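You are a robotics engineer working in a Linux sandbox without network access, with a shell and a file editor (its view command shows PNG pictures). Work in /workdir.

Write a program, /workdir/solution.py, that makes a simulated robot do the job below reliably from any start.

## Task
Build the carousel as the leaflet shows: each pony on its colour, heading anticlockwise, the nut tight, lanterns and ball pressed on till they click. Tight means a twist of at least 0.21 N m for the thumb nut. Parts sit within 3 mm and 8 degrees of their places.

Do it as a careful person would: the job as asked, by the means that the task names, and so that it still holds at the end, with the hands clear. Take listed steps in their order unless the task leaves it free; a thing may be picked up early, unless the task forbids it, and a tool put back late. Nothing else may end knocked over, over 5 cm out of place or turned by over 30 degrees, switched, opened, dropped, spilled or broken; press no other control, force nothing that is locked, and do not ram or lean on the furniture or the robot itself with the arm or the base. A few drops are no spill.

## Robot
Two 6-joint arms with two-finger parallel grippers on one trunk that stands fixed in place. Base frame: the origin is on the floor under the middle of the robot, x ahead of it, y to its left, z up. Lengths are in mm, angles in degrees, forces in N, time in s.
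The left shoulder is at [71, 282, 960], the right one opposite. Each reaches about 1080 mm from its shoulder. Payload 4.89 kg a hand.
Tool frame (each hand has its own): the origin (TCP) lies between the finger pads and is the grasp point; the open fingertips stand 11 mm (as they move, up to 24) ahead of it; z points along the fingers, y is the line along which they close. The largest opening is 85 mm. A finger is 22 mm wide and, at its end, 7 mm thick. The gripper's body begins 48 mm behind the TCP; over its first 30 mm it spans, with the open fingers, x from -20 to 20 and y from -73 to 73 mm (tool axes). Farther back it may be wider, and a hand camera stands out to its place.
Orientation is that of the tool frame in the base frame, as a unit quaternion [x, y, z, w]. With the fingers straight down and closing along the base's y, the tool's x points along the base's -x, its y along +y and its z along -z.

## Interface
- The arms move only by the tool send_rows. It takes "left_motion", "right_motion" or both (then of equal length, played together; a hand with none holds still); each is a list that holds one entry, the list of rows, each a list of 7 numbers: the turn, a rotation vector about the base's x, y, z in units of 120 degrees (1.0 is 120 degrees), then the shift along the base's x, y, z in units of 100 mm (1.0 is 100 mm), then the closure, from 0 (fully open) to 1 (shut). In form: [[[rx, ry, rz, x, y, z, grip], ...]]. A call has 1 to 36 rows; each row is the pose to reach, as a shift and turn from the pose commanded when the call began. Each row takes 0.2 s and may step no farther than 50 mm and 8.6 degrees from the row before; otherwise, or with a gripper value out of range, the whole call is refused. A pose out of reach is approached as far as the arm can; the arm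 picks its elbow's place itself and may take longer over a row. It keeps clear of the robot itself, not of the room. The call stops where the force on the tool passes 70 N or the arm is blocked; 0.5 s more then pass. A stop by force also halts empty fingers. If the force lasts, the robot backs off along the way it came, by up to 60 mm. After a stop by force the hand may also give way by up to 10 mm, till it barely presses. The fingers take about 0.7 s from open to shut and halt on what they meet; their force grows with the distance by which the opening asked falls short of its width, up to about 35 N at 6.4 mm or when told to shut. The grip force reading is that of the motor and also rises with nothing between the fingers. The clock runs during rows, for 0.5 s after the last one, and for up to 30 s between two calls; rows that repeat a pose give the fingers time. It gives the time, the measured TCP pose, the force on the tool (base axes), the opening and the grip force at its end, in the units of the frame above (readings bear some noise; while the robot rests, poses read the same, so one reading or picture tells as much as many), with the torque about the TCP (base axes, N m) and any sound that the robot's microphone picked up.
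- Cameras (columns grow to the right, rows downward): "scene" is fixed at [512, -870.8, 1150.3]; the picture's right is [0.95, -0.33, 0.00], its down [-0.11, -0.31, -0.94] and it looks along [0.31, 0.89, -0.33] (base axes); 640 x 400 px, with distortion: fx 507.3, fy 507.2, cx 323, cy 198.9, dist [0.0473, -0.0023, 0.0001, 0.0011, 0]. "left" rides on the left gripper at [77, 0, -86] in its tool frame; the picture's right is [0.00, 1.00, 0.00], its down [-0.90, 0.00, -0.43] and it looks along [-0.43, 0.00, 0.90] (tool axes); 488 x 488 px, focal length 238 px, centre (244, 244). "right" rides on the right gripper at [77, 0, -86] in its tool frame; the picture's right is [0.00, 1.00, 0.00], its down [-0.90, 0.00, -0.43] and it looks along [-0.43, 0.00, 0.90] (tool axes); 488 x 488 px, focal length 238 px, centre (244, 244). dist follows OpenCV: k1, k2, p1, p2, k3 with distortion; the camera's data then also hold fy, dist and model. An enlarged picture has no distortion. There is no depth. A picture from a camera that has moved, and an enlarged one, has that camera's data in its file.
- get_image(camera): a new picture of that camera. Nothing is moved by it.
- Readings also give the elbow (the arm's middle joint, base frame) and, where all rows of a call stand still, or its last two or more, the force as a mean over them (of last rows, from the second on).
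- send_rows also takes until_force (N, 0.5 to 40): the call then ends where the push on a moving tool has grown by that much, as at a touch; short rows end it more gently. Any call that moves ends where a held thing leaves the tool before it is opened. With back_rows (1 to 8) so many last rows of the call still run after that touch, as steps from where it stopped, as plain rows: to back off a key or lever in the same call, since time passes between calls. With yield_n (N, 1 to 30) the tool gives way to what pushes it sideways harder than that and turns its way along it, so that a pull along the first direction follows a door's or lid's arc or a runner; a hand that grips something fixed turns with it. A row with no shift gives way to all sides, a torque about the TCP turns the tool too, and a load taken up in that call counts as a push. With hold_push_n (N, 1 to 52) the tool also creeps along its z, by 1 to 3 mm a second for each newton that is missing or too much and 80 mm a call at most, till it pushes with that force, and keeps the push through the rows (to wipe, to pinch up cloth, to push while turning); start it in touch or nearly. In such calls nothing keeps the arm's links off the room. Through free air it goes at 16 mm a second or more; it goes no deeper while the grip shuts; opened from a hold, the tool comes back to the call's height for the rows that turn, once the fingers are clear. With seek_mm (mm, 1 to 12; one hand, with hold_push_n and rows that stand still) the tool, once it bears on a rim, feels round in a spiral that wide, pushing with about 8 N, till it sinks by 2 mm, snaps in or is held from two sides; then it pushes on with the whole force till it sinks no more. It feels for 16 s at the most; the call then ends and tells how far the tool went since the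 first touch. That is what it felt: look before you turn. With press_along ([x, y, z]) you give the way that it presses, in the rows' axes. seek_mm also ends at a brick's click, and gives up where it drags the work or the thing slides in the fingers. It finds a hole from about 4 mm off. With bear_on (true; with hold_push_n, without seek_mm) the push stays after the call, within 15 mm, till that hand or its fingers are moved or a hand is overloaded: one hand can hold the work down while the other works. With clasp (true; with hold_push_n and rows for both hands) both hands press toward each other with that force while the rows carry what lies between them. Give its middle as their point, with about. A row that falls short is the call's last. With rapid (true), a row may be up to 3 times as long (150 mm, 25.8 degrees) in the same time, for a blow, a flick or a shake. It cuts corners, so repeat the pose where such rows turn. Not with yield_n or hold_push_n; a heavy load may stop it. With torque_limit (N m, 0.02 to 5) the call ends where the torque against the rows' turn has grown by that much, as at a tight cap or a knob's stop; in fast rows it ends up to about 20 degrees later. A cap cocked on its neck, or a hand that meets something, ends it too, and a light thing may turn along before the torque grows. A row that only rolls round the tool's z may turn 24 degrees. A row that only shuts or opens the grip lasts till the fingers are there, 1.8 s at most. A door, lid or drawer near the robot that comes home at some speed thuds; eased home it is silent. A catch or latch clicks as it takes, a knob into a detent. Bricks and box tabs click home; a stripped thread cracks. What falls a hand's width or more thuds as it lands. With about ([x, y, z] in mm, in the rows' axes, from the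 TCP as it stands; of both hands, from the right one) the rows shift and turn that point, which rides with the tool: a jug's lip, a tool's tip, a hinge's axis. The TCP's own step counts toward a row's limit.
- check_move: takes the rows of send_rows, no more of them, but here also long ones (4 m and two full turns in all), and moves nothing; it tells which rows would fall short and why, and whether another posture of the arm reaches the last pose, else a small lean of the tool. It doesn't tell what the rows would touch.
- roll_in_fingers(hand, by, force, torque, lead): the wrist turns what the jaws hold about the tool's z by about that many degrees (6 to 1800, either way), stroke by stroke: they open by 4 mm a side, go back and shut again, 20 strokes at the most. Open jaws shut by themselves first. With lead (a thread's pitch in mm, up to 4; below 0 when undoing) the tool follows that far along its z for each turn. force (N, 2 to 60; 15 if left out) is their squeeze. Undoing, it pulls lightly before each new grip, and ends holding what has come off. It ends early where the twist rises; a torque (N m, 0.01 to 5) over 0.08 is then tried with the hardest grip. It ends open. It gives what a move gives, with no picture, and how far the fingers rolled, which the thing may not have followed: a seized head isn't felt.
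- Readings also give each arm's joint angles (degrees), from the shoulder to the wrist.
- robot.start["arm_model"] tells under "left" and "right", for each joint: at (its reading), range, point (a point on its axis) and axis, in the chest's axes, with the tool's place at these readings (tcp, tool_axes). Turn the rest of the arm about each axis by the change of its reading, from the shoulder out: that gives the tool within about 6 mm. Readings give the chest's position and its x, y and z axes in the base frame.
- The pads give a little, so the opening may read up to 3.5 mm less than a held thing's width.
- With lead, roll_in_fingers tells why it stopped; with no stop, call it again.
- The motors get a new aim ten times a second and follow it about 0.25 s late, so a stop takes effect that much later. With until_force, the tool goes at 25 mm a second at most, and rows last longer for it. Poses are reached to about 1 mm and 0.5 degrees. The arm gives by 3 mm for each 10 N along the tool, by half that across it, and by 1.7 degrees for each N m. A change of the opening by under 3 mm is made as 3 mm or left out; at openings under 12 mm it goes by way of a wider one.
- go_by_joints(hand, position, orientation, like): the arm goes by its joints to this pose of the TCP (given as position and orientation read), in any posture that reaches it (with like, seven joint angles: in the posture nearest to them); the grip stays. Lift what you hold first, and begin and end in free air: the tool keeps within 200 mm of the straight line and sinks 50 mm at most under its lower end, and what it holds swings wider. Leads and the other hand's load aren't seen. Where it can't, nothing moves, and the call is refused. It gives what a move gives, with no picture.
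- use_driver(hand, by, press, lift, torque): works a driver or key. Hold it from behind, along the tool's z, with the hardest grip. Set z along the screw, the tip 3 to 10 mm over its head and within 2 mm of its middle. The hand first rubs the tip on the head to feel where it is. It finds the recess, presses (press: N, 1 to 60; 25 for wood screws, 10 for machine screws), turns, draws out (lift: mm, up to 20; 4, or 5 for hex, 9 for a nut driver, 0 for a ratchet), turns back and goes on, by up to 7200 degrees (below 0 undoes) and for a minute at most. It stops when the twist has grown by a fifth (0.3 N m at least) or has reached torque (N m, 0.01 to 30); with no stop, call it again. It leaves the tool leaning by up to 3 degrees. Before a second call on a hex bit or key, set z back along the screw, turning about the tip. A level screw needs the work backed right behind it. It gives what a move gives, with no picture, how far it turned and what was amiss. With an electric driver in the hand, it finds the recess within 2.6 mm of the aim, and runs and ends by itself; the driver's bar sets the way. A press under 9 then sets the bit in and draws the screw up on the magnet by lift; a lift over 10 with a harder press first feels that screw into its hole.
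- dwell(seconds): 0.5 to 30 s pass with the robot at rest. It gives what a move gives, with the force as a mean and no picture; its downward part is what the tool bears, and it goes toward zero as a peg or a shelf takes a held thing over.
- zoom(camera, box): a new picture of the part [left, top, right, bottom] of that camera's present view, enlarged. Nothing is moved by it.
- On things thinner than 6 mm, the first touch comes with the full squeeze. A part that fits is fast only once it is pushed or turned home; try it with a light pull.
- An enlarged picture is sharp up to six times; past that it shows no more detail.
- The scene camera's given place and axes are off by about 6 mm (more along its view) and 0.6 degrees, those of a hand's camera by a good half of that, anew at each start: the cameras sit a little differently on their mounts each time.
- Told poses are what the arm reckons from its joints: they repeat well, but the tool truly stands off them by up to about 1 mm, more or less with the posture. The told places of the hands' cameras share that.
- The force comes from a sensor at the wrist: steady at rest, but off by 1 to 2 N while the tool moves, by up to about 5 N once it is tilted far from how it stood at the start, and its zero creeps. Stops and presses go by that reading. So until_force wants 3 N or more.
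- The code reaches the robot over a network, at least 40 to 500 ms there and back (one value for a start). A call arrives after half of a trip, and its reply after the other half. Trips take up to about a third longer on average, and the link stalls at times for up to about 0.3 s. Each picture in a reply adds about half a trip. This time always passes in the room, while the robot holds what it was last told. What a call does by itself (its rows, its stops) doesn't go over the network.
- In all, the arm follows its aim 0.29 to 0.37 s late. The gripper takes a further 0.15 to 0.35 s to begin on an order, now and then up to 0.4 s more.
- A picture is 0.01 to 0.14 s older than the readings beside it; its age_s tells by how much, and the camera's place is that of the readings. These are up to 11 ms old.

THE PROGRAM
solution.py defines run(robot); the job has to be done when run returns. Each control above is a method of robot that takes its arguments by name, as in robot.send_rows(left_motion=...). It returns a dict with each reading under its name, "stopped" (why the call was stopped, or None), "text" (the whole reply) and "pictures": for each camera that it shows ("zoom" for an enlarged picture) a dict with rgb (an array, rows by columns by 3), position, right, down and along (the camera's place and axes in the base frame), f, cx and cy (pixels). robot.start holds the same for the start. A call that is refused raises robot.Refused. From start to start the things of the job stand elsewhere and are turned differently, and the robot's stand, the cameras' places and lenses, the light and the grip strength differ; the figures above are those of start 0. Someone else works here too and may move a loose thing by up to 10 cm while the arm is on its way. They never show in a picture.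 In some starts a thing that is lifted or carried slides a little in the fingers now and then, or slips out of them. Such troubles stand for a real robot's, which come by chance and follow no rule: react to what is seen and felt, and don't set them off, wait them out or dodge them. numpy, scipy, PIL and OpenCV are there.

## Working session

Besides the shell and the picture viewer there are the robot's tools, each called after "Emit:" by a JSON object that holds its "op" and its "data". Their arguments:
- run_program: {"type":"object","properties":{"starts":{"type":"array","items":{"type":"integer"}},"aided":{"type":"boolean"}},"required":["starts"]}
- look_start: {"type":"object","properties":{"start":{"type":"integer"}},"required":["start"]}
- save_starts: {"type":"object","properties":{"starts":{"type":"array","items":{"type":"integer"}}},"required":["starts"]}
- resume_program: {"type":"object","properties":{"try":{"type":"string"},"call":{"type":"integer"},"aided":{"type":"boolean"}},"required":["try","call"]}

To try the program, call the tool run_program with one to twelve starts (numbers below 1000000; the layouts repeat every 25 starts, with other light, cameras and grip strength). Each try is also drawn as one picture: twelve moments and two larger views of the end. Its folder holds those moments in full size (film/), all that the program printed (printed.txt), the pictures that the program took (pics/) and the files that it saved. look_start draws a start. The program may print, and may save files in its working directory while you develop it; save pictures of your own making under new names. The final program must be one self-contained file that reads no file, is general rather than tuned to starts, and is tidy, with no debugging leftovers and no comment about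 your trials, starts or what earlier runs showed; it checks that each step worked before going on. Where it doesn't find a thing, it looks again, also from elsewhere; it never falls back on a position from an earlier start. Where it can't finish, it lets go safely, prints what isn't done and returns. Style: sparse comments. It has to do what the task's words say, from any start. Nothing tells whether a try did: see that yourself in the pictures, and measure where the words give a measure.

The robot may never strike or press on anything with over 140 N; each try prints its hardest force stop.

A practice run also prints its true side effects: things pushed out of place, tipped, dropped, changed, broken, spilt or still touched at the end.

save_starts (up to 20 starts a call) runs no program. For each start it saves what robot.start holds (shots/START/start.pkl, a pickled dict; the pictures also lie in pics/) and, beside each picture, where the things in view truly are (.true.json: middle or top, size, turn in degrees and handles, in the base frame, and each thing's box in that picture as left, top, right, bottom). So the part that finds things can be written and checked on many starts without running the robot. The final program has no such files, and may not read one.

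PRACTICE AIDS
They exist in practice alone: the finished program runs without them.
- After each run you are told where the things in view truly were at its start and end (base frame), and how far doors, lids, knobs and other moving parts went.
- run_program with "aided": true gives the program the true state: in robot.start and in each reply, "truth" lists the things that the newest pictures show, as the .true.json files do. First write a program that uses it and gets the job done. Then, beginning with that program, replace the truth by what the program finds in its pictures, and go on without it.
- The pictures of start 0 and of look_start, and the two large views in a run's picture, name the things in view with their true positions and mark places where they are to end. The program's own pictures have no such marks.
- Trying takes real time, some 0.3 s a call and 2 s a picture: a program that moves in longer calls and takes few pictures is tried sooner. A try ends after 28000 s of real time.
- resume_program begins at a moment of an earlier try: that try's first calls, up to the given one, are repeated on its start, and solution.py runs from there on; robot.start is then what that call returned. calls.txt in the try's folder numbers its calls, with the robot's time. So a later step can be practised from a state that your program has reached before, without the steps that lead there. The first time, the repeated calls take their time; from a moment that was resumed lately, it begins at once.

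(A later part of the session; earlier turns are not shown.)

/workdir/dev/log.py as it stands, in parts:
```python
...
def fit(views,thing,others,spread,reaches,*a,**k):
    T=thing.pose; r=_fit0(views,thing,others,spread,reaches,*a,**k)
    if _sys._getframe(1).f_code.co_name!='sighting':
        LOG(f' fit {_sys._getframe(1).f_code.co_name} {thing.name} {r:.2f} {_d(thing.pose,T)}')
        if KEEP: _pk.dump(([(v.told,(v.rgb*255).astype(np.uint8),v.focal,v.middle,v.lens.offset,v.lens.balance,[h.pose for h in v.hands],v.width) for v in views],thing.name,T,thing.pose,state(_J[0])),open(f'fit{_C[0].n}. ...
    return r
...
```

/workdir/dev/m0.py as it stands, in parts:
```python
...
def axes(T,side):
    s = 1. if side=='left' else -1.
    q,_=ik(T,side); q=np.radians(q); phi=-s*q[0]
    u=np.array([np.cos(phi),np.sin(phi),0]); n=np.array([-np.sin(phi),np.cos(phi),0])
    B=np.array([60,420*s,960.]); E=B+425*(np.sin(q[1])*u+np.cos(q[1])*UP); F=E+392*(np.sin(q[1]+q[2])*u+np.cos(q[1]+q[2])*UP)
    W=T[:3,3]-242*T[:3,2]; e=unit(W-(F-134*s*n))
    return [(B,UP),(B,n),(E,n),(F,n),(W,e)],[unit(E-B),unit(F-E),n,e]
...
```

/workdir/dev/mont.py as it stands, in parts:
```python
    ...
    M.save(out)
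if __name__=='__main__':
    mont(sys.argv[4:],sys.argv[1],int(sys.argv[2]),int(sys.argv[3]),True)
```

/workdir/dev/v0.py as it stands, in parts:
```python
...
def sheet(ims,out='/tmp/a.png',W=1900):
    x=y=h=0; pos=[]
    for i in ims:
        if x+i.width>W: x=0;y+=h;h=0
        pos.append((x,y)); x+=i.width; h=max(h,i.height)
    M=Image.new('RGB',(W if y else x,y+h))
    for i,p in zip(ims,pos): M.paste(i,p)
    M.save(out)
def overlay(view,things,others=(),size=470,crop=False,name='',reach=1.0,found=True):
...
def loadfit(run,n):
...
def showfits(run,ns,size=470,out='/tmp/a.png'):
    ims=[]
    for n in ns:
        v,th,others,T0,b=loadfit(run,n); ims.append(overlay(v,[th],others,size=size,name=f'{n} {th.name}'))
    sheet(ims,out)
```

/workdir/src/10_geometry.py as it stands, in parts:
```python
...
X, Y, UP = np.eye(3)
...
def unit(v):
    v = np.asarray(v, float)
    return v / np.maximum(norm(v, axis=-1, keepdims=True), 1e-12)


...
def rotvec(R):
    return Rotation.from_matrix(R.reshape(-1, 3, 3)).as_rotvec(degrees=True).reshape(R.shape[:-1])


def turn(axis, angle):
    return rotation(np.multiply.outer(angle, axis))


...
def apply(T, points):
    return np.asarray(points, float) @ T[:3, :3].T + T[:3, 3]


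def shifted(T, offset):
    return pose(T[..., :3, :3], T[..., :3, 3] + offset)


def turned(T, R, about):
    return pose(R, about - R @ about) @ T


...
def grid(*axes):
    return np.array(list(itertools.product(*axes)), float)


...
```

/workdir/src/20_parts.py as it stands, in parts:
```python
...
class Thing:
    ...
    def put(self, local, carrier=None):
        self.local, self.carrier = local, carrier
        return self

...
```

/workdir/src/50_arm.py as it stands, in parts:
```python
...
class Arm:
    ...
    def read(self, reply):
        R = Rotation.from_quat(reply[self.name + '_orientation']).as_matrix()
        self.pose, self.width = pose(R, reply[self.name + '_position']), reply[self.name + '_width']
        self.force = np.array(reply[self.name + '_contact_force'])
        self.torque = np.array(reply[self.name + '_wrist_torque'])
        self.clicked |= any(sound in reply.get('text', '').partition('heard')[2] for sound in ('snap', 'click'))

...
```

```bash
cd /workdir; export OMP_NUM_THREADS=1; python -c "
exec(open('dev/v0.py').read())
showfits('025_start117',[100,119,123,129,131,132,178])
"; cat runs/025_start117/printed.txt | head -20; ls runs/025_start117/film
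```

```text
[67 128] [] [809.8  -9.6 776.7]
purple drum: the purple drum does not go down
purple drum: the deck was not found
purple drum: the deck was not found
purple drum: the deck was not found
purple drum: the deck was not found
purple drum: the deck was not found
purple drum: the deck was not found
[363 578] GIVE UP purple drum
right hand: stopped in row 17 (right hand): the force on the tool passed its limit at 79 N (the readings are from after the stop); the commanded pose is now the measured one
[368 594] end 0
00_0s.png
01_27s.png
02_51s.png
03_103s.png
04_133s.png
05_161s.png
06_204s.png
07_244s.png
08_318s.png
09_414s.png
10_487s.png
11_594s.png
```

View /tmp/a.png

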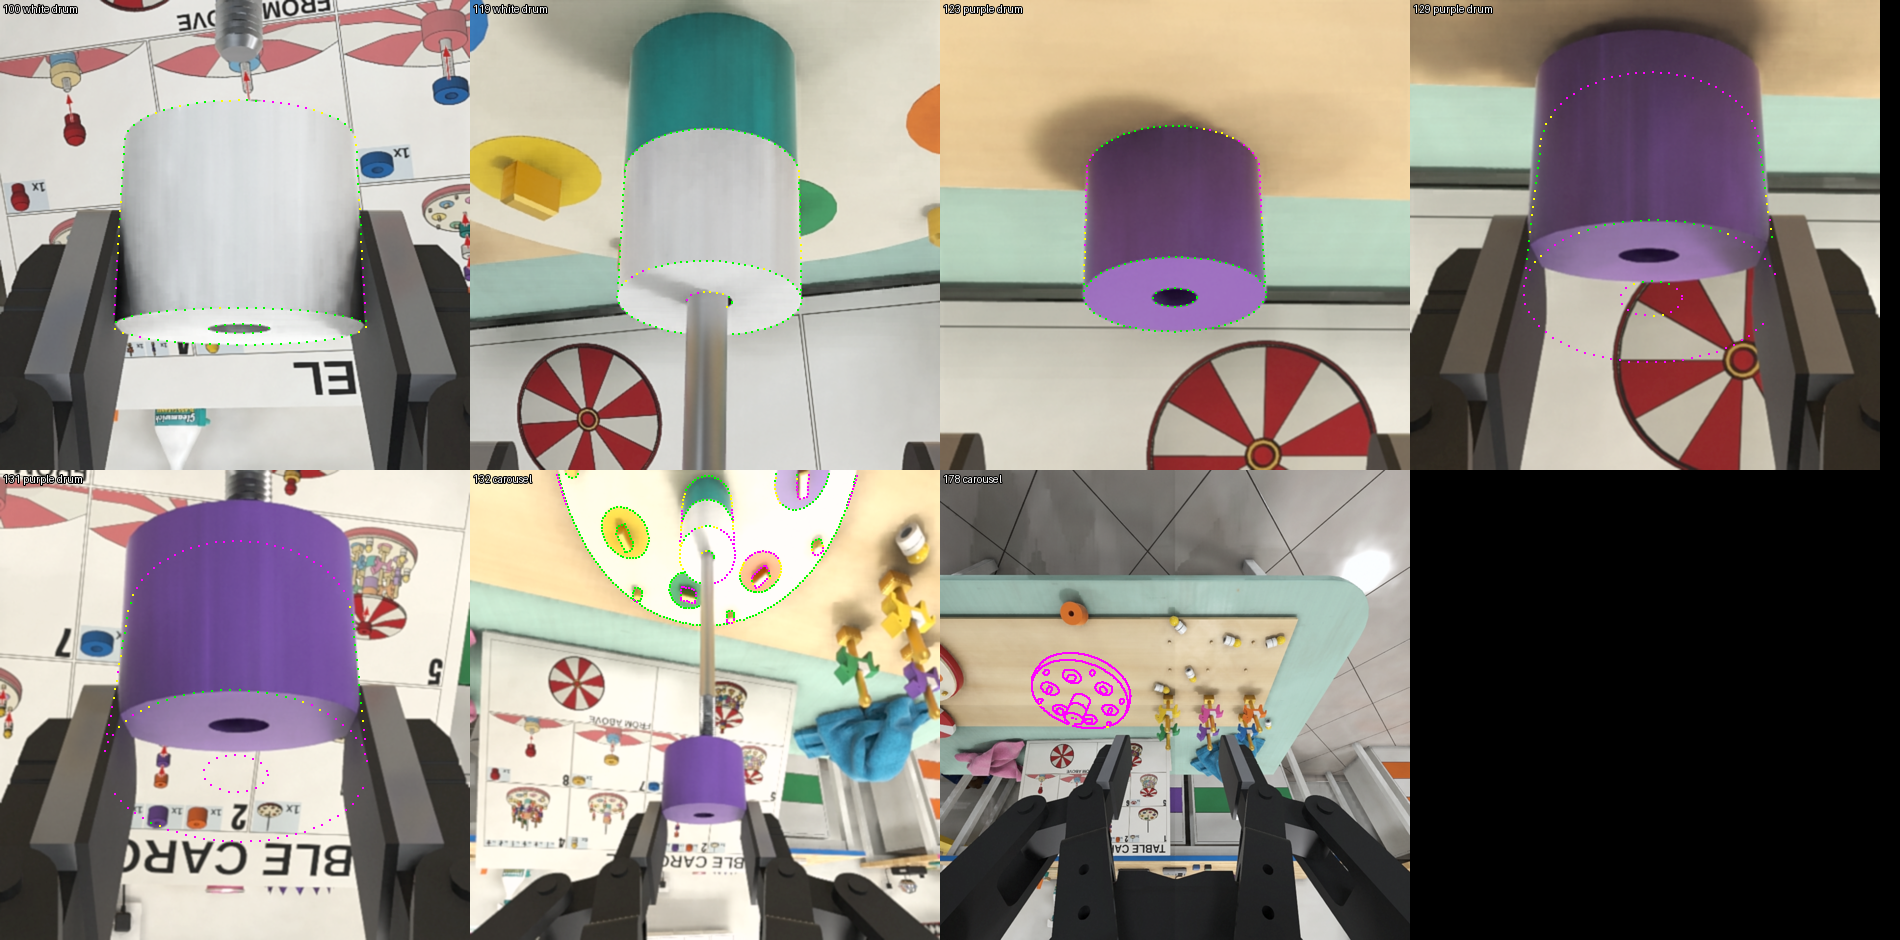

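```bash
cd /workdir; python - <<'E'
import re,glob,collections
for f in sorted(glob.glob('runs/025_start*/log.txt')):
    d=collections.OrderedDict()
    for l in open(f):
        m=re.match(r'\[(\d+) \d+\]  fit look_in_hand (.*?) (\d\.\d\d) (.*)',l)
        if m: d.setdefault(int(m[1]),[]).append((m[2],float(m[3]),m[4]))
    print(f[5:17],len(d),[(k,v[0][0],v[0][1],max(x[1] for x in v[1:])) for k,v in d.items() if len(v)>1])
E
```

```text
025_start111 59 [(123, 'purple drum', 0.06, 0.24), (125, 'purple drum', 0.17, 0.25), (140, 'purple drum', 0.06, 0.2), (248, 'lantern', 0.4, 0.56), (352, 'lantern', 0.0, 0.0), (379, 'lantern', 0.32, 0.38), (410, 'lantern', 0.0, 0.0), (447, 'lantern', 0.42, 0.44), (478, 'lantern', 0.0, 0.0), (731, 'nut', 0.38, 0.39)]
025_start112 51 [(186, 'lantern', 0.43, 0.57), (206, 'lantern', 0.43, 0.5), (240, 'lantern', 0.26, 0.39), (274, 'lantern', 0.24, 0.27), (325, 'lantern', 0.32, 0.47), (328, 'lantern', 0.38, 0.57)]
025_start114 45 [(321, 'lantern', 0.0, 0.0)]
025_start115 53 [(188, 'lantern', 0.38, 0.57), (273, 'lantern', 0.31, 0.44), (318, 'lantern', 0.44, 0.5), (338, 'lantern', 0.32, 0.42)]
025_start117 6 [(129, 'purple drum', 0.06, 0.21), (131, 'purple drum', 0.14, 0.35)]
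025_start118 53 [(127, 'purple drum', 0.25, 0.82), (146, 'orange drum', 0.41, 0.45), (260, 'lantern', 0.35, 0.42), (291, 'lantern', 0.32, 0.49), (294, 'lantern', 0.41, 0.66), (315, 'lantern', 0.37, 0.43)]
025_start120 48 [(90, 'teal drum', 0.33, 0.4), (216, 'lantern', 0.33, 0.34), (218, 'lantern', 0.34, 0.35), (230, 'lantern', 0.0, 0.01), (269, 'lantern', 0.0, 0.0), (305, 'lantern', 0.0, 0.01), (327, 'lantern', 0.45, 0.45), (341, 'lantern', 0.0, 0.0)]
025_start121 47 [(164, 'lantern', 0.4, 0.41), (186, 'lantern', 0.41, 0.47), (202, 'lantern', 0.41, 0.48), (240, 'lantern', 0.33, 0.37), (271, 'lantern', 0.3, 0.41), (588, 'ball', 0.42, 0.42)]
025_start123 26 [(121, 'purple drum', 0.05, 0.13), (235, 'lantern', 0.25, 0.43), (238, 'lantern', 0.43, 0.58), (288, 'lantern', 0.34, 0.34), (326, 'lantern', 0.34, 0.44)]
025_start125 58 [(235, 'lantern', 0.35, 0.39), (282, 'lantern', 0.0, 0.0), (360, 'lantern', 0.0, 0.01), (377, 'lantern', 0.0, 0.02), (785, 'ball', 0.43, 0.45)]
025_start129 47 [(260, 'lantern', 0.0, 0.0), (647, 'ball', 0.33, 0.38), (668, 'ball', 0.44, 0.48)]
025_start144 54 [(244, 'lantern', 0.42, 0.44), (257, 'lantern', 0.22, 0.47), (320, 'lantern', 0.45, 0.48), (352, 'lantern', 0.39, 0.49)]
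```

```bash
cd /workdir; cat src/30_vision.py
```

```text
# ---------------------------------------------------------------- seeing

# hue, its spread, least and most saturation
PALETTE = {'red': (357, 10, 0.45, 2), 'orange': (20, 7, 0.55, 2), 'gold': (41, 14, 0.53, 2), 'yellow': (47, 8, 0.52, 2),
           'green': (138, 18, 0.37, 2), 'teal': (175, 16, 0.4, 2), 'blue': (215, 8, 0.4, 2),
           'purple': (272, 24, 0.27, 2), 'pink': (328, 12, 0.38, 2), 'wood': (36, 10, 0.22, 0.5),
           'white': (0, 180, -1, 0.085), 'paper': (0, 180, -1, 0.13), 'cream': (0, 180, -1, 0.2)}
LOOKALIKES = [{'gold', 'yellow'}, {'white', 'cream'}, {'white', 'paper'}, {'white', ''}]
CREAM = np.array([1.05, 1.02, 0.93])


def hsv(rgb):
    return cv2.cvtColor(rgb.reshape(1, -1, 3), cv2.COLOR_RGB2HSV).reshape(rgb.shape)


def likeness(colours, name, slack=0.0):
    """From 0 to 1: how well HSV values match a named colour."""
    hue, spread, least, most = np.add(PALETTE[name], [0, 30 * slack, -0.6 * slack, slack])
    h, s, v = np.moveaxis(colours, -1, 0)
    lit = ramp(v, 0.03, 0.08) if least > 0 else ramp(v, 0.16, 0.3)
    return (ramp(abs(wrap(h - hue)), spread + 4, spread - 2) * ramp(s, least - 0.05, least + 0.05)
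            * ramp(s, most + 0.04, most - 0.04) * lit)


def colours_of(pieces):
    return np.array([piece.colour if piece else '' for piece in pieces], str)


class Lens:
    """What has been learnt of a hand's camera: how it sits on its mount, and its colour cast."""

    def __init__(self):
        self.offset, self.balance = np.eye(4), np.ones(3)


class View:
    def __init__(self, picture, lens, width, *blockers):
        axes = np.array([picture['right'], picture['down'], picture['along']]).T
        self.told = pose(Rotation.from_matrix(axes).as_matrix(), picture['position'])
        self.rgb = cv2.GaussianBlur(picture['rgb'].astype(np.float32) / 255, (0, 0), 0.7)
        self.focal, self.middle = picture['f'], np.array([picture['cx'], picture['cy']]) - 0.5
        self.lens, self.hands = lens, [gripper(width).put(self.told @ inverse(CAMERA)), *blockers]

    @property
    def pose(self):
        return self.told @ self.lens.offset

    @property
    def eye(self):
        return self.pose[:3, 3]

    def local(self, points):
        C = self.pose
        return (points - C[:3, 3]) @ C[:3, :3]

    def project(self, points):
        p = self.local(points)
        return self.middle + self.focal * p[..., :2] / np.maximum(p[..., 2:], 1e-3)

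    def rays(self, pixels):
        p = (pixels - self.middle) / self.focal
        return unit(np.concatenate([p, np.ones_like(p[..., :1])], -1) @ self.pose[:3, :3].T)

    def on_level(self, pixels, height):
        rays = self.rays(pixels)
        return self.eye + rays * ((height - self.eye[2]) / np.minimum(rays[..., 2], -1e-3))[..., None]

    def holds(self, pixels, margin=1):
        return np.all((pixels >= margin) & (pixels <= len(self.rgb) - 1 - margin), -1)

    def sample(self, pixels):
        at = pixels.astype(np.float32).reshape(len(pixels), -1, 2)
        rgb = cv2.remap(self.rgb, at[..., 0], at[..., 1], cv2.INTER_LINEAR, borderMode=cv2.BORDER_REPLICATE)
        return (rgb.reshape(*pixels.shape[:-1], 3) * self.lens.balance).astype(np.float32)

    @cached_property
    def colours(self):
        return hsv((self.rgb * self.lens.balance).astype(np.float32))

    def blobs(self, colour, others=(), region=True):
        """Middles and areas, in pixels, of the patches of a colour that the other things do not account for."""
        mask = ((likeness(self.colours, colour) > 0.5) & region).astype(np.uint8)
        for thing in others:
            for piece in thing.pieces:
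                if piece.colour in (colour, 'paper') or {colour, piece.colour} in LOOKALIKES:
                    points = apply(thing.pose, piece.points)
                    if self.local(points)[:, 2].min() > 10:
                        hull = cv2.convexHull(self.project(points).astype(np.int32))
                        cv2.fillConvexPoly(mask, hull, 0)
                        cv2.polylines(mask, [hull], True, 0, 5)
        _, _, stats, middles = cv2.connectedComponentsWithStats(cv2.morphologyEx(mask, cv2.MORPH_OPEN, np.ones((3, 3))))
        return middles[1:], stats[1:, cv2.CC_STAT_AREA]


class Outline:
    """Points along the edges that a thing shows in a view, and where the picture has them."""

    def __init__(self, view, thing, others):
        self.view, T = view, thing.pose
        spacing = np.clip(thing.radius / 18, 1, 2.5)
        points, normals, pieces = [np.zeros((0, 3))], [np.zeros((0, 2))], []
        for piece in thing.pieces:
            corners = apply(T, piece.points)
            depths = view.local(corners)[:, 2]
            if piece.trust and depths.min() > 10:
                pixels = view.project(corners)
                a = cv2.convexHull(pixels.astype(np.float32), returnPoints=False)[:, 0]
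                b = np.roll(a, -1)
                lengths = norm(pixels[b] - pixels[a], axis=1)
                ends = np.cumsum(lengths)
                along = np.arange(0, ends[-1], spacing * view.focal / depths.mean())
                k = np.searchsorted(ends, along, 'right')
                points.append(corners[b[k]] + (corners[a[k]] - corners[b[k]]) * ((ends[k] - along) / lengths[k])[:, None])
                normals.append(unit(pixels[b[k]] - pixels[a[k]])[:, ::-1] * [1, -1])
                pieces += [piece] * len(k)
        points, normals, pieces = np.vstack(points), np.vstack(normals), np.array(pieces, object)
        pixels, scale = view.project(points), view.focal / view.local(points)[:, 2]
        colours, far = colours_of(pieces), norm(points - view.eye, axis=1)
        trust, face = spacing * np.array([piece.trust for piece in pieces]), np.array([p.face for p in pieces], bool)
        step = 0.4 * scale[:, None] * normals
        rays = view.rays(np.vstack([pixels - step, pixels + step]))
        own, blocking = cast(view.eye, rays, [thing]), cast(view.eye, rays, [*view.hands, *others])
        (inside, outside), (_, depth) = np.split(own[1], 2), np.split(own[0], 2)
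        behind = np.split(colours_of(np.where(own[0] < blocking[0], own[1], blocking[1])), 2)[1]
        shown = (inside == pieces) & (depth > far - 3) & (face | (colours_of(outside) != colours))
        keep = shown & view.holds(pixels, 3) & (np.minimum(*np.split(blocking[0], 2)) > far - 3)
        keep &= face | (behind != colours)
        self.whole, self.trust = trust[shown].sum(), trust[keep]
        self.faint = np.array([a == b or {a, b} in LOOKALIKES for a, b in zip(colours[keep], behind[keep])], bool)
        self.local = apply(inverse(T), points[keep])
        self.pixels, self.normals, self.scale, self.colours = pixels[keep], normals[keep], scale[keep], colours[keep]

    def search(self, reach):
        """Looks along each normal, `reach` mm either way, for the edge of the right colour."""
        self.found, self.strength = self.pixels, np.zeros(len(self.pixels))
        if not len(self.pixels):
            return self
        steps = np.arange(-17, 18)
        stride = np.maximum(reach * self.scale / 12, 0.5)[:, None] * self.normals
        line = self.pixels[:, None] + stride[:, None] * steps[:, None]
        aside = self.normals[:, None, ::-1] * [1, -1] * np.maximum(0.25 * self.scale, 0.7)[:, None, None]
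        rgb = sum(self.view.sample(line + k * aside) for k in (-1, 0, 1)) / 3
        colours, tone = hsv(rgb), np.sqrt(rgb)
        slope = norm(tone[:, 6:-4] - tone[:, 4:-6], axis=2)
        rise = norm(tone[:, 8:-2] - tone[:, 2:-8], axis=2)
        fits = np.zeros_like(slope)
        for name in set(self.colours):
            rows = self.colours == name
            if name == 'hole':
                value = colours[rows, :, 2] + 0.02
                fits[rows] = ramp(value[:, 8:-2] / value[:, 2:-8], 1.1, 1.7)
            else:
                like, about = likeness(colours[rows], name), likeness(colours[rows], name, 0.12)
                within, beyond = (about[:, 2:-8] + about[:, :-10]) / 2, (like[:, 8:-2] + like[:, 10:]) / 2
                fits[rows] = (0.05 + 0.95 * within) * (1 - 0.75 * beyond * ~self.faint[rows, None])
        peak = np.pad((slope[:, 1:-1] >= slope[:, 2:]) & (slope[:, 1:-1] > slope[:, :-2]), ((0, 0), (1, 1)))
        merit = peak * fits * ramp(rise, 0.015, 0.09) * self.view.holds(line[:, 5:-5], 2)
        rows = np.arange(len(merit))
        best = np.argmax(merit * np.sqrt(slope) * np.exp(-(steps[5:-5] / 11) ** 2), 1).clip(1, 23)
        a, b, c = (slope[rows, best + k] for k in (-1, 0, 1))
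        exact = best - 12 + np.clip(0.5 * (a - c) / np.minimum(a - 2 * b + c, -1e-6), -0.5, 0.5)
        self.found, self.strength = self.pixels + exact[:, None] * stride, merit[rows, best]
        return self

    def misses(self, T):
        """How far, in mm, the edges found lie outside those of the thing at pose T."""
        return np.sum((self.found - self.view.project(apply(T, self.local))) * self.normals, 1) / self.scale

    def slopes(self, T, pivot):
        points = apply(T, self.local)
        p = self.view.local(points)
        pull = np.column_stack([self.normals, -np.sum(self.normals * p[:, :2], 1) / p[:, 2]]) @ self.view.pose[:3, :3].T
        return np.hstack([pull, np.radians(np.cross(points - pivot, pull))])

    def agreement(self, T):
        return self.strength * np.exp(-(self.misses(T) / (0.6 + 1 / self.scale)) ** 2)


def fit(views, thing, others, spread, reaches, frame=np.eye(3), floor=None, least=0.0):
    """Moves a thing till its edges lie on those in the views. Returns the share of them that agree.

    `spread` is how far it may be off, in three shifts and three turns along the axes of `frame`;
    `floor` gives the heights of points over what it rests on; `least` is the share of it that should show.
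    """
    guess, T, axes = thing.pose, thing.pose, np.kron(np.eye(2), frame)
    stiffness = axes @ np.diag(np.asarray(spread, float) ** -2) @ axes.T
    for reach in reaches:
        outlines = [Outline(view, thing.put(T), others).search(reach) for view in views]
        for _ in range(4):
            pivot = apply(T, thing.centre)
            H = stiffness.copy()
            g = stiffness @ np.r_[apply(guess, thing.centre) - pivot, rotvec(guess[:3, :3] @ T[:3, :3].T)]
            for outline in outlines:
                J, miss = outline.slopes(T, pivot), outline.misses(T)
                noise = np.hypot(0.2 * reach, 0.3 / outline.scale)
                weight = 0.2 * outline.strength * outline.trust / noise ** 2 / (1 + (miss / (2.5 * noise)) ** 2) ** 2
                H, g = H + J.T @ (J * weight[:, None]), g + J.T @ (miss * weight)
            if floor:
                points = apply(T, thing.points)
                heights = floor(points)
                J = np.r_[UP, np.radians(np.cross(points[heights < heights.min() + 1].mean(0) - pivot, UP))]
                H, g = H + 2 * np.outer(J, J), g - 2 * J * heights.min()
            step = np.linalg.solve(H, g)
            T = shifted(turned(T, rotation(step[3:]), pivot), step[:3])
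    thing.put(T)
    shown = max(sum(outline.trust.sum() for outline in outlines), least * outlines[0].whole)
    agreed = sum(outline.agreement(T) @ outline.trust for outline in outlines)
    return agreed / (shown + 10)


def guesses(view, thing, others, near, within, orientations, count):
    """Poses at about the height of `near`, and `within` mm of it, in which the thing best covers its colours."""
    far = norm(near - view.eye)
    aim = swing(view.pose[:3, 2], unit(near - view.eye)) @ view.pose[:3, :3]
    cell = thing.radius / 16
    half = 18 + int(within / cell)
    steps = np.arange(-half, half + 1) * cell / far
    rays = unit(np.dstack([*np.meshgrid(steps, steps), np.ones((len(steps),) * 2)]) @ aim.T)
    pixels = view.project(view.eye + rays)
    colours = hsv(view.sample(pixels))
    depth, struck = cast(view.eye, rays.reshape(-1, 3), [*view.hands, *others])
    known = colours_of(struck).reshape(rays.shape[:2])
    clear = view.holds(pixels) & (depth.reshape(known.shape) > far - 0.5 * thing.radius)
    names = sorted({piece.colour for piece in thing.pieces} & set(PALETTE))
    evidence = []
    for name in names:
        alike = np.isin(known, [name, *(other for pair in LOOKALIKES if name in pair for other in pair)])
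        signs = np.minimum(2 * likeness(colours, name) - 1, np.where(alike, 0.15, 1))
        evidence.append(np.where(clear, signs, -0.1).astype(np.float32))
    results = []
    for R in orientations:
        labels = np.zeros((37, 37), np.uint8)
        for piece in sorted(thing.pieces, key=lambda piece: R[2] @ piece.centre):
            if piece.colour in names:
                p = (piece.points - thing.centre) @ (R.T @ aim) + far * UP
                corners = (18 + p[:, :2] / p[:, 2:] * far / cell) * 16
                cv2.fillConvexPoly(labels, cv2.convexHull(corners.astype(np.int32)), names.index(piece.colour) + 1, shift=4)
        score = sum(cv2.matchTemplate(layer, (labels == k + 1).astype(np.float32), cv2.TM_CCORR)
                    for k, layer in enumerate(evidence))
        _, best, _, (column, row) = cv2.minMaxLoc(score)
        if best > 0.1 * np.count_nonzero(labels):
            results.append((best, R, rays[row + 18, column + 18]))
    chosen = []
    for _, R, ray in sorted(results, key=lambda result: -result[0]):
        if len(chosen) < count and all(norm(rotvec(R @ T[:3, :3].T)) > 28 for T in chosen):
            chosen.append(pose(R, view.eye + far * ray - R @ thing.centre))
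    return chosen


def spot_deck(view, deck):
    """Finds the bare deck by its ring of coloured spots. Returns how well the best place fits."""
    marks = {colour: SPOT_RING * heading(angle) for colour, angle in SPOTS.items()}
    probes = np.array([mark + 13 * heading(np.arange(0, 360, 45.0)) for mark in marks.values()])
    between = np.vstack([radius * heading(np.array(STUDS, float)) for radius in (35, SPOT_RING)])
    found = {}
    for colour in SPOTS:
        middles, areas = view.blobs(colour)
        found[colour] = view.on_level(middles[np.argsort(-areas)[:8]], view.eye[2] - 1) - view.eye
    best = 0
    for one, two in itertools.combinations(SPOTS, 2):
        for a, b in itertools.product(found[one], found[two]):
            drop = norm(marks[two] - marks[one]) / max(norm(b - a), 1e-6)
            if 100 < drop < 700:
                R = turn(UP, azimuth(b - a) - azimuth(marks[two] - marks[one]))
                T = pose(R, view.eye + drop * a - R @ marks[one])
                colours = hsv(view.sample(view.project(apply(T, probes))))
                score = np.mean([likeness(row, colour).mean() for row, colour in zip(colours, SPOTS)])
                score *= np.mean(hsv(view.sample(view.project(apply(T, between))))[:, 1] < 0.35)
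                if score > best:
                    best = score
                    deck.put(T)
    return best


def balance_colours(views, deck):
    """Takes out a camera's colour cast, by the deck's cream top."""
    lens = views[0].lens
    between = apply(deck.pose, np.vstack([radius * heading(np.array(STUDS, float)) for radius in (35, 50, 65, 78)]))
    rgb = np.vstack([view.sample(view.project(between)) for view in views])
    lens.balance = lens.balance * CREAM / np.median(rgb / rgb.mean(1, keepdims=True), 0)


def calibrate(views, deck, marks, level=None):
    """Finds how a camera sits on its mount from where it saw the deck's marks in several views.

    Returns the deck's pose and the largest miss in mm.
    """
    lens, guess = views[0].lens, deck.pose

    def misses(v):
        lens.offset = pose(rotation(v[3:6]), v[:3])
        T = pose(turn(UP, v[9]) @ guess[:3, :3], guess[:3, 3] + v[6:9])
        return T, np.array([view.local(apply(T, SPOT_RING * heading(np.array([*SPOTS.values()], float)))) - seen
                            for view, seen in zip(views, marks)])

    def cost(v):
        T, miss = misses(v)
        height = 0 if level is None else (T[2, 3] - level) / 0.05
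        return np.r_[(miss / [1, 1, 2.5]).ravel(), v[:3] / 4, v[3:6] / 0.4, height]

    T, miss = misses(least_squares(cost, np.zeros(10)).x)
    return T, abs(miss[..., :2]).max()
```

```bash
cd /workdir; export OMP_NUM_THREADS=1; python -c "
exec(open('dev/v0.py').read())
ims=[]
for s,ns in [(111,[123,125,140,352,410,478]),(118,[127,146]),(123,[121]),(114,[321]),(120,[90,230,269,305,341]),(125,[282,360,377]),(129,[260,647]),(112,[274])]:
    for n in ns:
        v,th,others,T0,b=loadfit(f'025_start{s}',n); ims.append(overlay(v,[th],others,size=270,name=f'{s} {n} {th.name} w{v.width if hasattr(v,\"width\") else 0}'))
sheet(ims)
"
```

```text
(no output)
```

View /tmp/a.png

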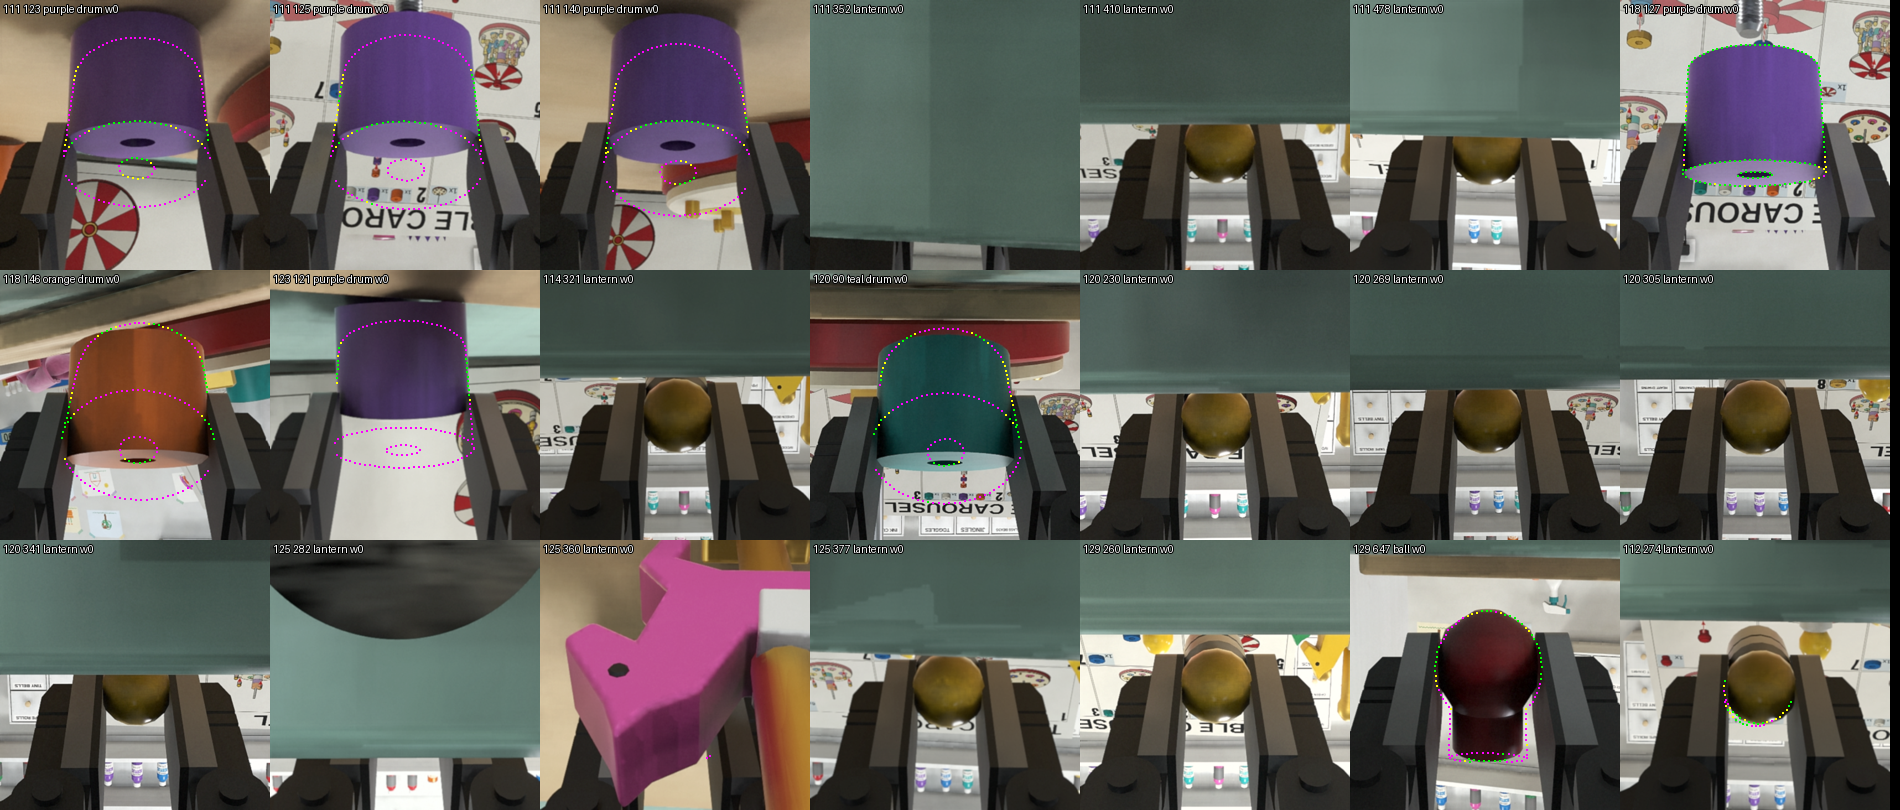

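```bash
cd /workdir; export OMP_NUM_THREADS=1; cat > /tmp/t1.py <<'E'
exec(open('dev/v0.py').read())
ims=[]
for s,n in [(111,123),(111,125),(111,140),(117,129),(117,131),(118,127),(123,121),(118,146),(120,90)]:
    vs,name,T0,T1,S=pickle.load(open(f'runs/025_start{s}/fit{n}.pkl','rb'))
    v,th,others,T0,b=loadfit(f'025_start{s}',n); H=v.hands[0].pose; axes=H[:3,:3]; pivot=apply(H,[0,0,15])
    held=turned(T0,turn(axes[:,1],30),pivot) if (s,n)!=(118,127) else T0
    res=[]
    for dx,dz,tw in grid([-8,0,8],[-4,4,12],[-15,0,15]):
        th.put(shifted(turned(held,turn(axes[:,1],tw),pivot),dx*axes[:,0]+dz*axes[:,2]))
        sc=fit([v],th,others,[4,1.5,4,2,8,2],[4,2.5,1.5,1,.7],axes); res.append((sc,th.pose))
    sc,T=max(res,key=lambda r:r[0]); th.put(T)
    print(s,n,round(sc,2),sum(r[0]>sc-.05 for r in res),'base',th.middle-apply(held,th.centre),'tool',(th.middle-apply(held,th.centre))@axes,rotvec(T[:3,:3]@held[:3,:3].T)@axes,'toolz',axes[:,2])
    ims.append(overlay(v,[th],others,size=370,name=f'{s} {n}'))
sheet(ims)
E
time python /tmp/t1.py; sed -n '/^\[118 /,/^\[145 /p' runs/025_start111/log.txt | grep -v look_in_hand | cut -c1-200
```

```text
111 123 0.71 5 base [ -2.09  -0.13 -11.49] tool [9.11 0.66 7.28] [ 0.74 -0.11 -0.79] toolz [ 0.62  0.25 -0.75]
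111 125 0.87 6 base [ -1.72   0.26 -11.7 ] tool [9.01 0.73 7.62] [ 0.81 -0.14 -0.54] toolz [ 0.65  0.18 -0.74]
111 140 0.74 6 base [ -1.72   0.2  -10.39] tool [8.06 0.68 6.74] [ 0.29 -3.06 -0.52] toolz [ 0.64  0.17 -0.75]
117 129 0.71 5 base [ -0.06   1.01 -10.6 ] tool [7.08 0.93 7.9 ] [ 0.02 -0.33  0.18] toolz [ 0.67  0.06 -0.74]
117 131 0.84 7 base [ -0.03   0.71 -11.01] tool [7.2  0.69 8.32] [ 0.19 -0.31  0.37] toolz [ 0.64  0.17 -0.75]
118 127 0.82 6 base [-1.85 -0.24  2.85] tool [-0.52  0.27 -3.36] [ 0.1  -0.27 -0.22] toolz [ 0.64  0.18 -0.74]
123 121 0.54 3 base [  1.14   3.67 -13.64] tool [ 7.29 -0.66 12.13] [ 0.93  1.   -1.03] toolz [ 0.49  0.5  -0.71]
118 146 0.77 2 base [ 1.58 -0.62 -0.38] tool [-0.4   0.1   1.69] [ 0.06  1.94 -0.21] toolz [ 0.83 -0.33 -0.44]
120 90 0.49 2 base [ 8.33 -0.91  0.  ] tool [-3.37 -1.21  7.58] [0.1  8.12 0.01] toolz [ 0.91  0.03 -0.41]
[118 257]   r play 4  at [ 774.6 -175.1  820.7] err [ 0.2 -0.1 -0.3] f [-1.6 -0.2  0.6] w 49.6 
[119 259]   r play 5  at [ 790.8 -168.7  801.9] err [ 0.2 -0.1  0.3] f [-1.7  0.3  0.1] w 49.6 
[120 260]   r play 6 {'until_force': 5} at [ 805.4 -162.1  783.7] err [-0.   0.5 -0. ] f [-1.9 -0.2  0.1] w 49.6 
[121 262]   r play 4  at [ 805.4 -162.1  783.7] err [0. 0. 0.] f [-2.1 -0.2  0.7] w 35.5 
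[122 264]   r play 5  at [ 805.5 -161.9  797.3] err [ 0.1  0.2 -0.4] f [-1.2  0.2 -0.6] w 34.4 
[123 264] PICK purple drum right merit 3.33 open 50/36  ok True lean -42 tcp [ 7.3 -0.  33.3]
[124 269]   r play 17  at [ 803.3  -14.4 1020.9] err [-0.3 -0.3  0.6] f [-2.   0.1 -0.3] w 34.4 
[126 269]  fit fit_deck carousel 0.72 [-1.4  1.6 -0.9] [ 0.   0.  -0.2]
[127 271]   r play 4  at [ 802.5  -13.6 1015.4] err [ 0.1 -1.   7.1] f [-2.3 -2.7 12. ] w 34.4 
[128 272]   r play 3  at [ 801.6  -14.1 1014.4] err [-0.8 -1.5  6.1] f [-3.6 -5.5 21.9] w 34.0 
[129 274]   r play 3  at [ 802.   -13.5 1014.4] err [ 0.4  0.6 -8.8] f [-2.2 -3.   7.6] w 34.0 
[130 275]   r play 3  at [ 802.3  -13.  1014.5] err [ 0.3  0.5 -2.9] f [-1.4 -1.7  2.1] w 34.0 
[131 277]   r play 5  at [ 802.   -11.8 1026.8] err [-0.3  1.2 -1.7] f [-1.3 -0.2 -1.2] w 34.0 
[132 281]   r play 15  at [ 716.3 -358.8  960.1] err [-0.2  0.2 -0.2] f [-0.2 -0.2 -0.4] w 34.0 
[133 283]   l play 10  at [ 560.   199.8 1089.8] err [ 0.  -0.2 -0.2] f [-1.4  1.3  0.2] w 0.0 
[137 283]  fit fit_deck carousel 0.78 [ 0.8 -1.5 -0.9] [-0.  -0.1  0.2]
[138 287]   l play 10  at [ 450.4  439.7 1070.4] err [ 0.4 -0.3  0.4] f [-0.8  0.7  0.4] w 0.0 
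[139 291]   r play 14  at [ 662.  -154.3  800.3] err [ 0.3 -0.4 -0. ] f [-1.6 -1.1 -0.1] w 34.0 
[141 292]   r play 3  at [ 663.1 -154.   794.4] err [ 1.4 -0.1  5.1] f [ 1.2 -1.4 11.6] w 34.0 
[142 294]   r play 14 {'until_force': 3} at [ 662.6 -153.7  794.1] err [-0.5  0.3 11.7] f [-0.3 -0.4  1.6] w 34.4 stopped in row 5 (right hand): the force on the tool changed by as much as was asked; 
[143 296]   r play 4  at [ 661.7 -154.   793.9] err [-0.9 -0.3 -0.2] f [-1.8 -0.3  0.1] w 50.0 
[144 298]   r play 8  at [ 609.5 -167.4  852.4] err [-0.   0.5 -0.5] f [-1.5 -0.6 -0.2] w 50.0 
[144 298]  released
[145 302]   r play 13  at [ 449.5 -440.2 1070.3] err [-0.5 -0.2  0.3] f [ 0.2 -0.3 -0.3] w 50.0 
real	0m7.903s
user	0m7.835s
sys	0m0.060s
```

View /tmp/a.png

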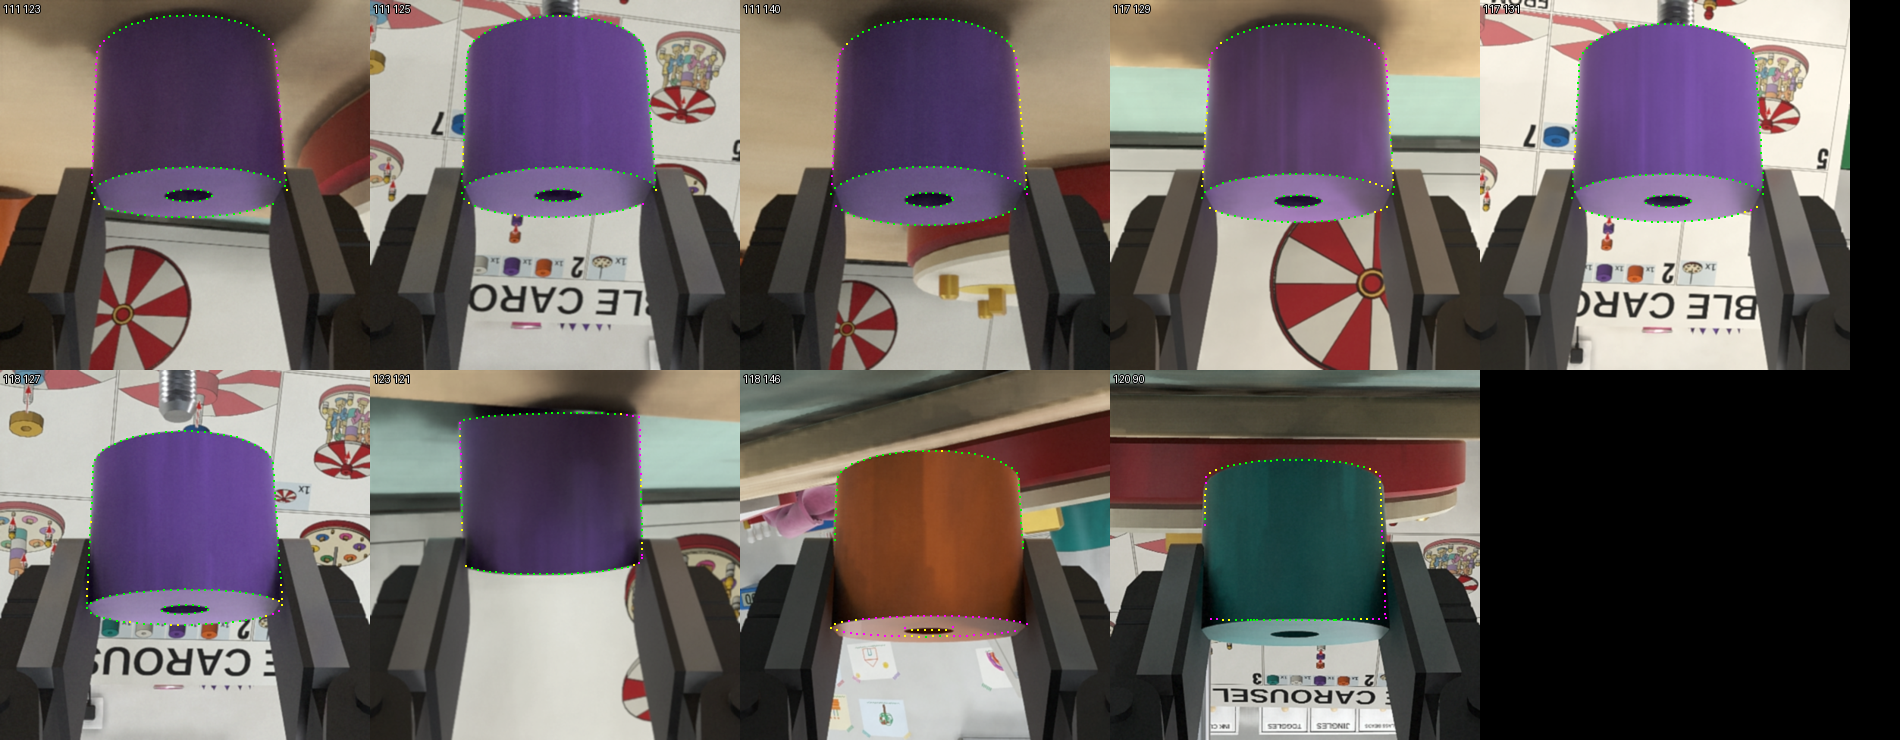

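```bash
cd /workdir; export OMP_NUM_THREADS=1; cat > dev/hand_eval.py <<'E'
exec(open('dev/v0.py').read())
import re,collections
def cases(pattern='025_start*'):
    for f in sorted(glob.glob(f'runs/{pattern}/log.txt')):
        d=collections.OrderedDict(); run=f.split('/')[1]
        for l in open(f):
            m=re.match(r'\[(\d+) \d+\]  fit look_in_hand (.*?) (\d\.\d\d) (.*)',l)
            if m: d.setdefault(int(m[1]),[]).append(float(m[3]))
        for n,sc in d.items():
            if len(sc)>1 and max(sc)>0.1:
                v,th,others,T0,b=loadfit(run,n); H=v.hands[0].pose; axes=H[:3,:3]; pivot=apply(H,[0,0,15])
                slide,tw=[(7,0),(0,0),(0,15),(0,-15),(0,30),(0,-30)][len(sc)-2]
                held=turned(shifted(T0,-slide*unit(axes[:,2]-UP)),turn(axes[:,1],-tw),pivot)
                yield run,n,v,th,others,held,axes,pivot
def search(v,part,others,held,axes,pivot):
    part.put(held); first=best=fit([v],part,others,[0.8,1,0.8,1,2.5,1],[3,1.5,1,0.7],axes),part.pose
    for twist,slide in itertools.product([0,15,-15,30,-30],[0,6,12,-6]):
        if best[0]<0.45:
            part.put(shifted(turned(held,turn(axes[:,1],twist),pivot),axes@[0.7*slide,0,0.7*slide]))
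            score=fit([v],part,others,[4,1.5,4,2,8,2],[4,2.5,1.5,1,0.7],axes)
            best=max(best,(score-0.12,part.pose),key=lambda r:r[0])
    return first,best
if __name__=='__main__':
    ims=[]
    for run,n,v,th,others,held,axes,pivot in cases():
        first,best=search(v,th,others,held,axes,pivot); T=best[1]
        print(run,n,th.name,f'{first[0]:.2f} {best[0]:.2f}',(apply(T,th.centre)-apply(held,th.centre))@axes,rotvec(T[:3,:3]@held[:3,:3].T)@axes, 'CHANGED' if best is not first else '')
        if best is not first and th.name=='lantern' or th.name=='ball':
            for T,s in (first[1],first[0]),(best[1],best[0]): th.put(T); ims.append(overlay(v,[th],others,size=236,name=f'{run[-3:]} {n} {s:.2f}',crop=1.6))
    sheet(ims)
E
time python dev/hand_eval.py
```

```text
025_start111 123 purple drum 0.06 0.59 [9.15 0.62 7.22] [ 0.91 -0.1  -0.68] CHANGED
025_start111 125 purple drum 0.17 0.74 [9.03 0.73 7.59] [ 0.92 -0.13 -0.41] CHANGED
025_start111 140 purple drum 0.05 0.61 [8.08 0.67 6.71] [ 0.33 -3.05 -0.48] CHANGED
025_start111 248 lantern 0.39 0.44 [ 3.8   1.22 -0.55] [ 0.25 29.18  0.18] CHANGED
025_start111 379 lantern 0.32 0.32 [-0.47 -1.01  0.1 ] [-0.02 -0.34  0.11] 
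025_start111 447 lantern 0.42 0.42 [-0.38  0.89  0.18] [-0.07 -0.68  0.1 ] 
025_start111 731 nut 0.38 0.38 [-1.07  0.28  0.19] [-0.03 -0.43  0.02] 
025_start112 186 lantern 0.56 0.56 [ 0.02  0.75 -0.49] [ 0.03 -4.7   0.09] 
025_start112 206 lantern 0.42 0.42 [-0.14 -0.08  0.49] [-0.17 -0.56  0.3 ] 
025_start112 240 lantern 0.24 0.31 [-5.22 -1.17 -2.27] [  0.45 -48.06   0.95] CHANGED
025_start112 274 lantern 0.24 0.34 [-6.29  0.96  0.58] [  0.03 -37.76   0.12] CHANGED
025_start112 325 lantern 0.32 0.37 [-4.34  1.09 -2.37] [ -0.62 -37.08  -0.16] CHANGED
025_start112 328 lantern 0.38 0.56 [ 4.31 -0.36 -1.27] [-0.11 18.44 -0.21] CHANGED
025_start115 188 lantern 0.37 0.45 [4.78 0.25 1.69] [ 0.21 31.58 -0.08] CHANGED
025_start115 273 lantern 0.30 0.31 [-1.28  0.85 -2.63] [  0.61 -19.51  -1.49] CHANGED
025_start115 318 lantern 0.45 0.45 [-0.23  0.58  0.12] [ 0.1  -0.31  0.01] 
025_start115 338 lantern 0.33 0.33 [0.45 0.37 0.55] [-0.02 -3.44  0.05] 
025_start117 129 purple drum 0.05 0.59 [7.14 0.94 7.8 ] [ 0.01 -0.3   0.16] CHANGED
025_start117 131 purple drum 0.14 0.72 [7.23 0.69 8.28] [ 0.17 -0.3   0.34] CHANGED
025_start118 127 purple drum 0.25 0.70 [2.03 0.24 3.11] [ 0.06 -0.24 -0.23] CHANGED
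025_start118 146 orange drum 0.40 0.40 [-0.14  0.07  0.48] [ 0.09  0.09 -0.1 ] 
025_start118 260 lantern 0.35 0.35 [0.35 0.03 0.6 ] [-0.01 -1.03 -0.04] 
025_start118 291 lantern 0.35 0.36 [-4.69  0.2  -1.71] [  0.79 -30.49   0.52] CHANGED
025_start118 294 lantern 0.42 0.54 [ 2.79 -0.96  1.92] [-0.28 21.49 -0.09] CHANGED
025_start118 315 lantern 0.36 0.36 [0.28 0.09 0.69] [ 0.08 -2.37 -0.08] 
025_start120 90 teal drum 0.34 0.34 [-1.63 -0.79  0.78] [-0.11  0.1   0.17] 
025_start120 216 lantern 0.32 0.32 [-0.16 -0.56  0.07] [-0.02  0.25  0.04] 
025_start120 218 lantern 0.34 0.34 [ 0.76 -0.59  0.42] [-0.01 -0.45 -0.07] 
025_start120 327 lantern 0.44 0.44 [-0.46  0.51  0.01] [ 0.22  0.14 -0.45] 
025_start121 164 lantern 0.39 0.39 [-0.08 -1.06 -0.43] [ 0.31 -0.73 -0.34] 
025_start121 186 lantern 0.40 0.40 [0.33 0.14 0.33] [-0.16 -0.06 -0.24] 
025_start121 202 lantern 0.41 0.41 [-0.09  0.41  0.37] [ 0.26 -1.68 -0.38] 
025_start121 240 lantern 0.34 0.34 [-0.82 -0.8  -0.47] [ 0.06 -0.89 -0.14] 
025_start121 271 lantern 0.30 0.41 [-4.31  0.89 -2.71] [ -0.88 -34.61  -0.55] CHANGED
025_start121 588 ball 0.42 0.42 [-0.29 -0.2   0.38] [ 0.07 -3.79 -0.18] 
025_start123 121 purple drum 0.04 0.42 [ 7.32 -0.69 12.07] [ 0.9   0.99 -1.05] CHANGED
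025_start123 235 lantern 0.24 0.32 [-4.37 -1.13 -0.29] [ -0.86 -29.23  -0.46] CHANGED
025_start123 238 lantern 0.42 0.46 [3.64 0.76 1.48] [ 0.64 18.86  0.31] CHANGED
025_start123 288 lantern 0.34 0.34 [ 0.55 -0.51  0.1 ] [0.2  1.73 0.05] 
025_start123 326 lantern 0.34 0.34 [ 0.69 -0.89  0.5 ] [-0.08  1.75  0.01] 
025_start125 235 lantern 0.37 0.37 [-0.08  0.06  0.36] [-0.07 -0.81  0.17] 
025_start125 785 ball 0.44 0.44 [-0.5  -0.68 -0.22] [0.14 0.38 0.21] 
025_start129 647 ball 0.33 0.33 [-0.13 -0.03 -0.96] [-0.02  0.19  0.08] 
025_start129 668 ball 0.44 0.44 [-0.56  1.47 -0.26] [-0.1  -0.71  0.13] 
025_start144 244 lantern 0.42 0.42 [ 0.02  0.67 -0.1 ] [-0.   -0.22 -0.05] 
025_start144 257 lantern 0.20 0.36 [-4.54 -0.51  1.32] [ -0.42 -27.8   -0.04] CHANGED
025_start144 320 lantern 0.44 0.44 [-0.2   0.25  0.85] [ 0.41 -1.2  -0.29] 
025_start144 352 lantern 0.38 0.38 [0.35 0.45 0.34] [0.14 0.96 0.09] 
real	0m27.200s
user	0m27.103s
sys	0m0.072s
```

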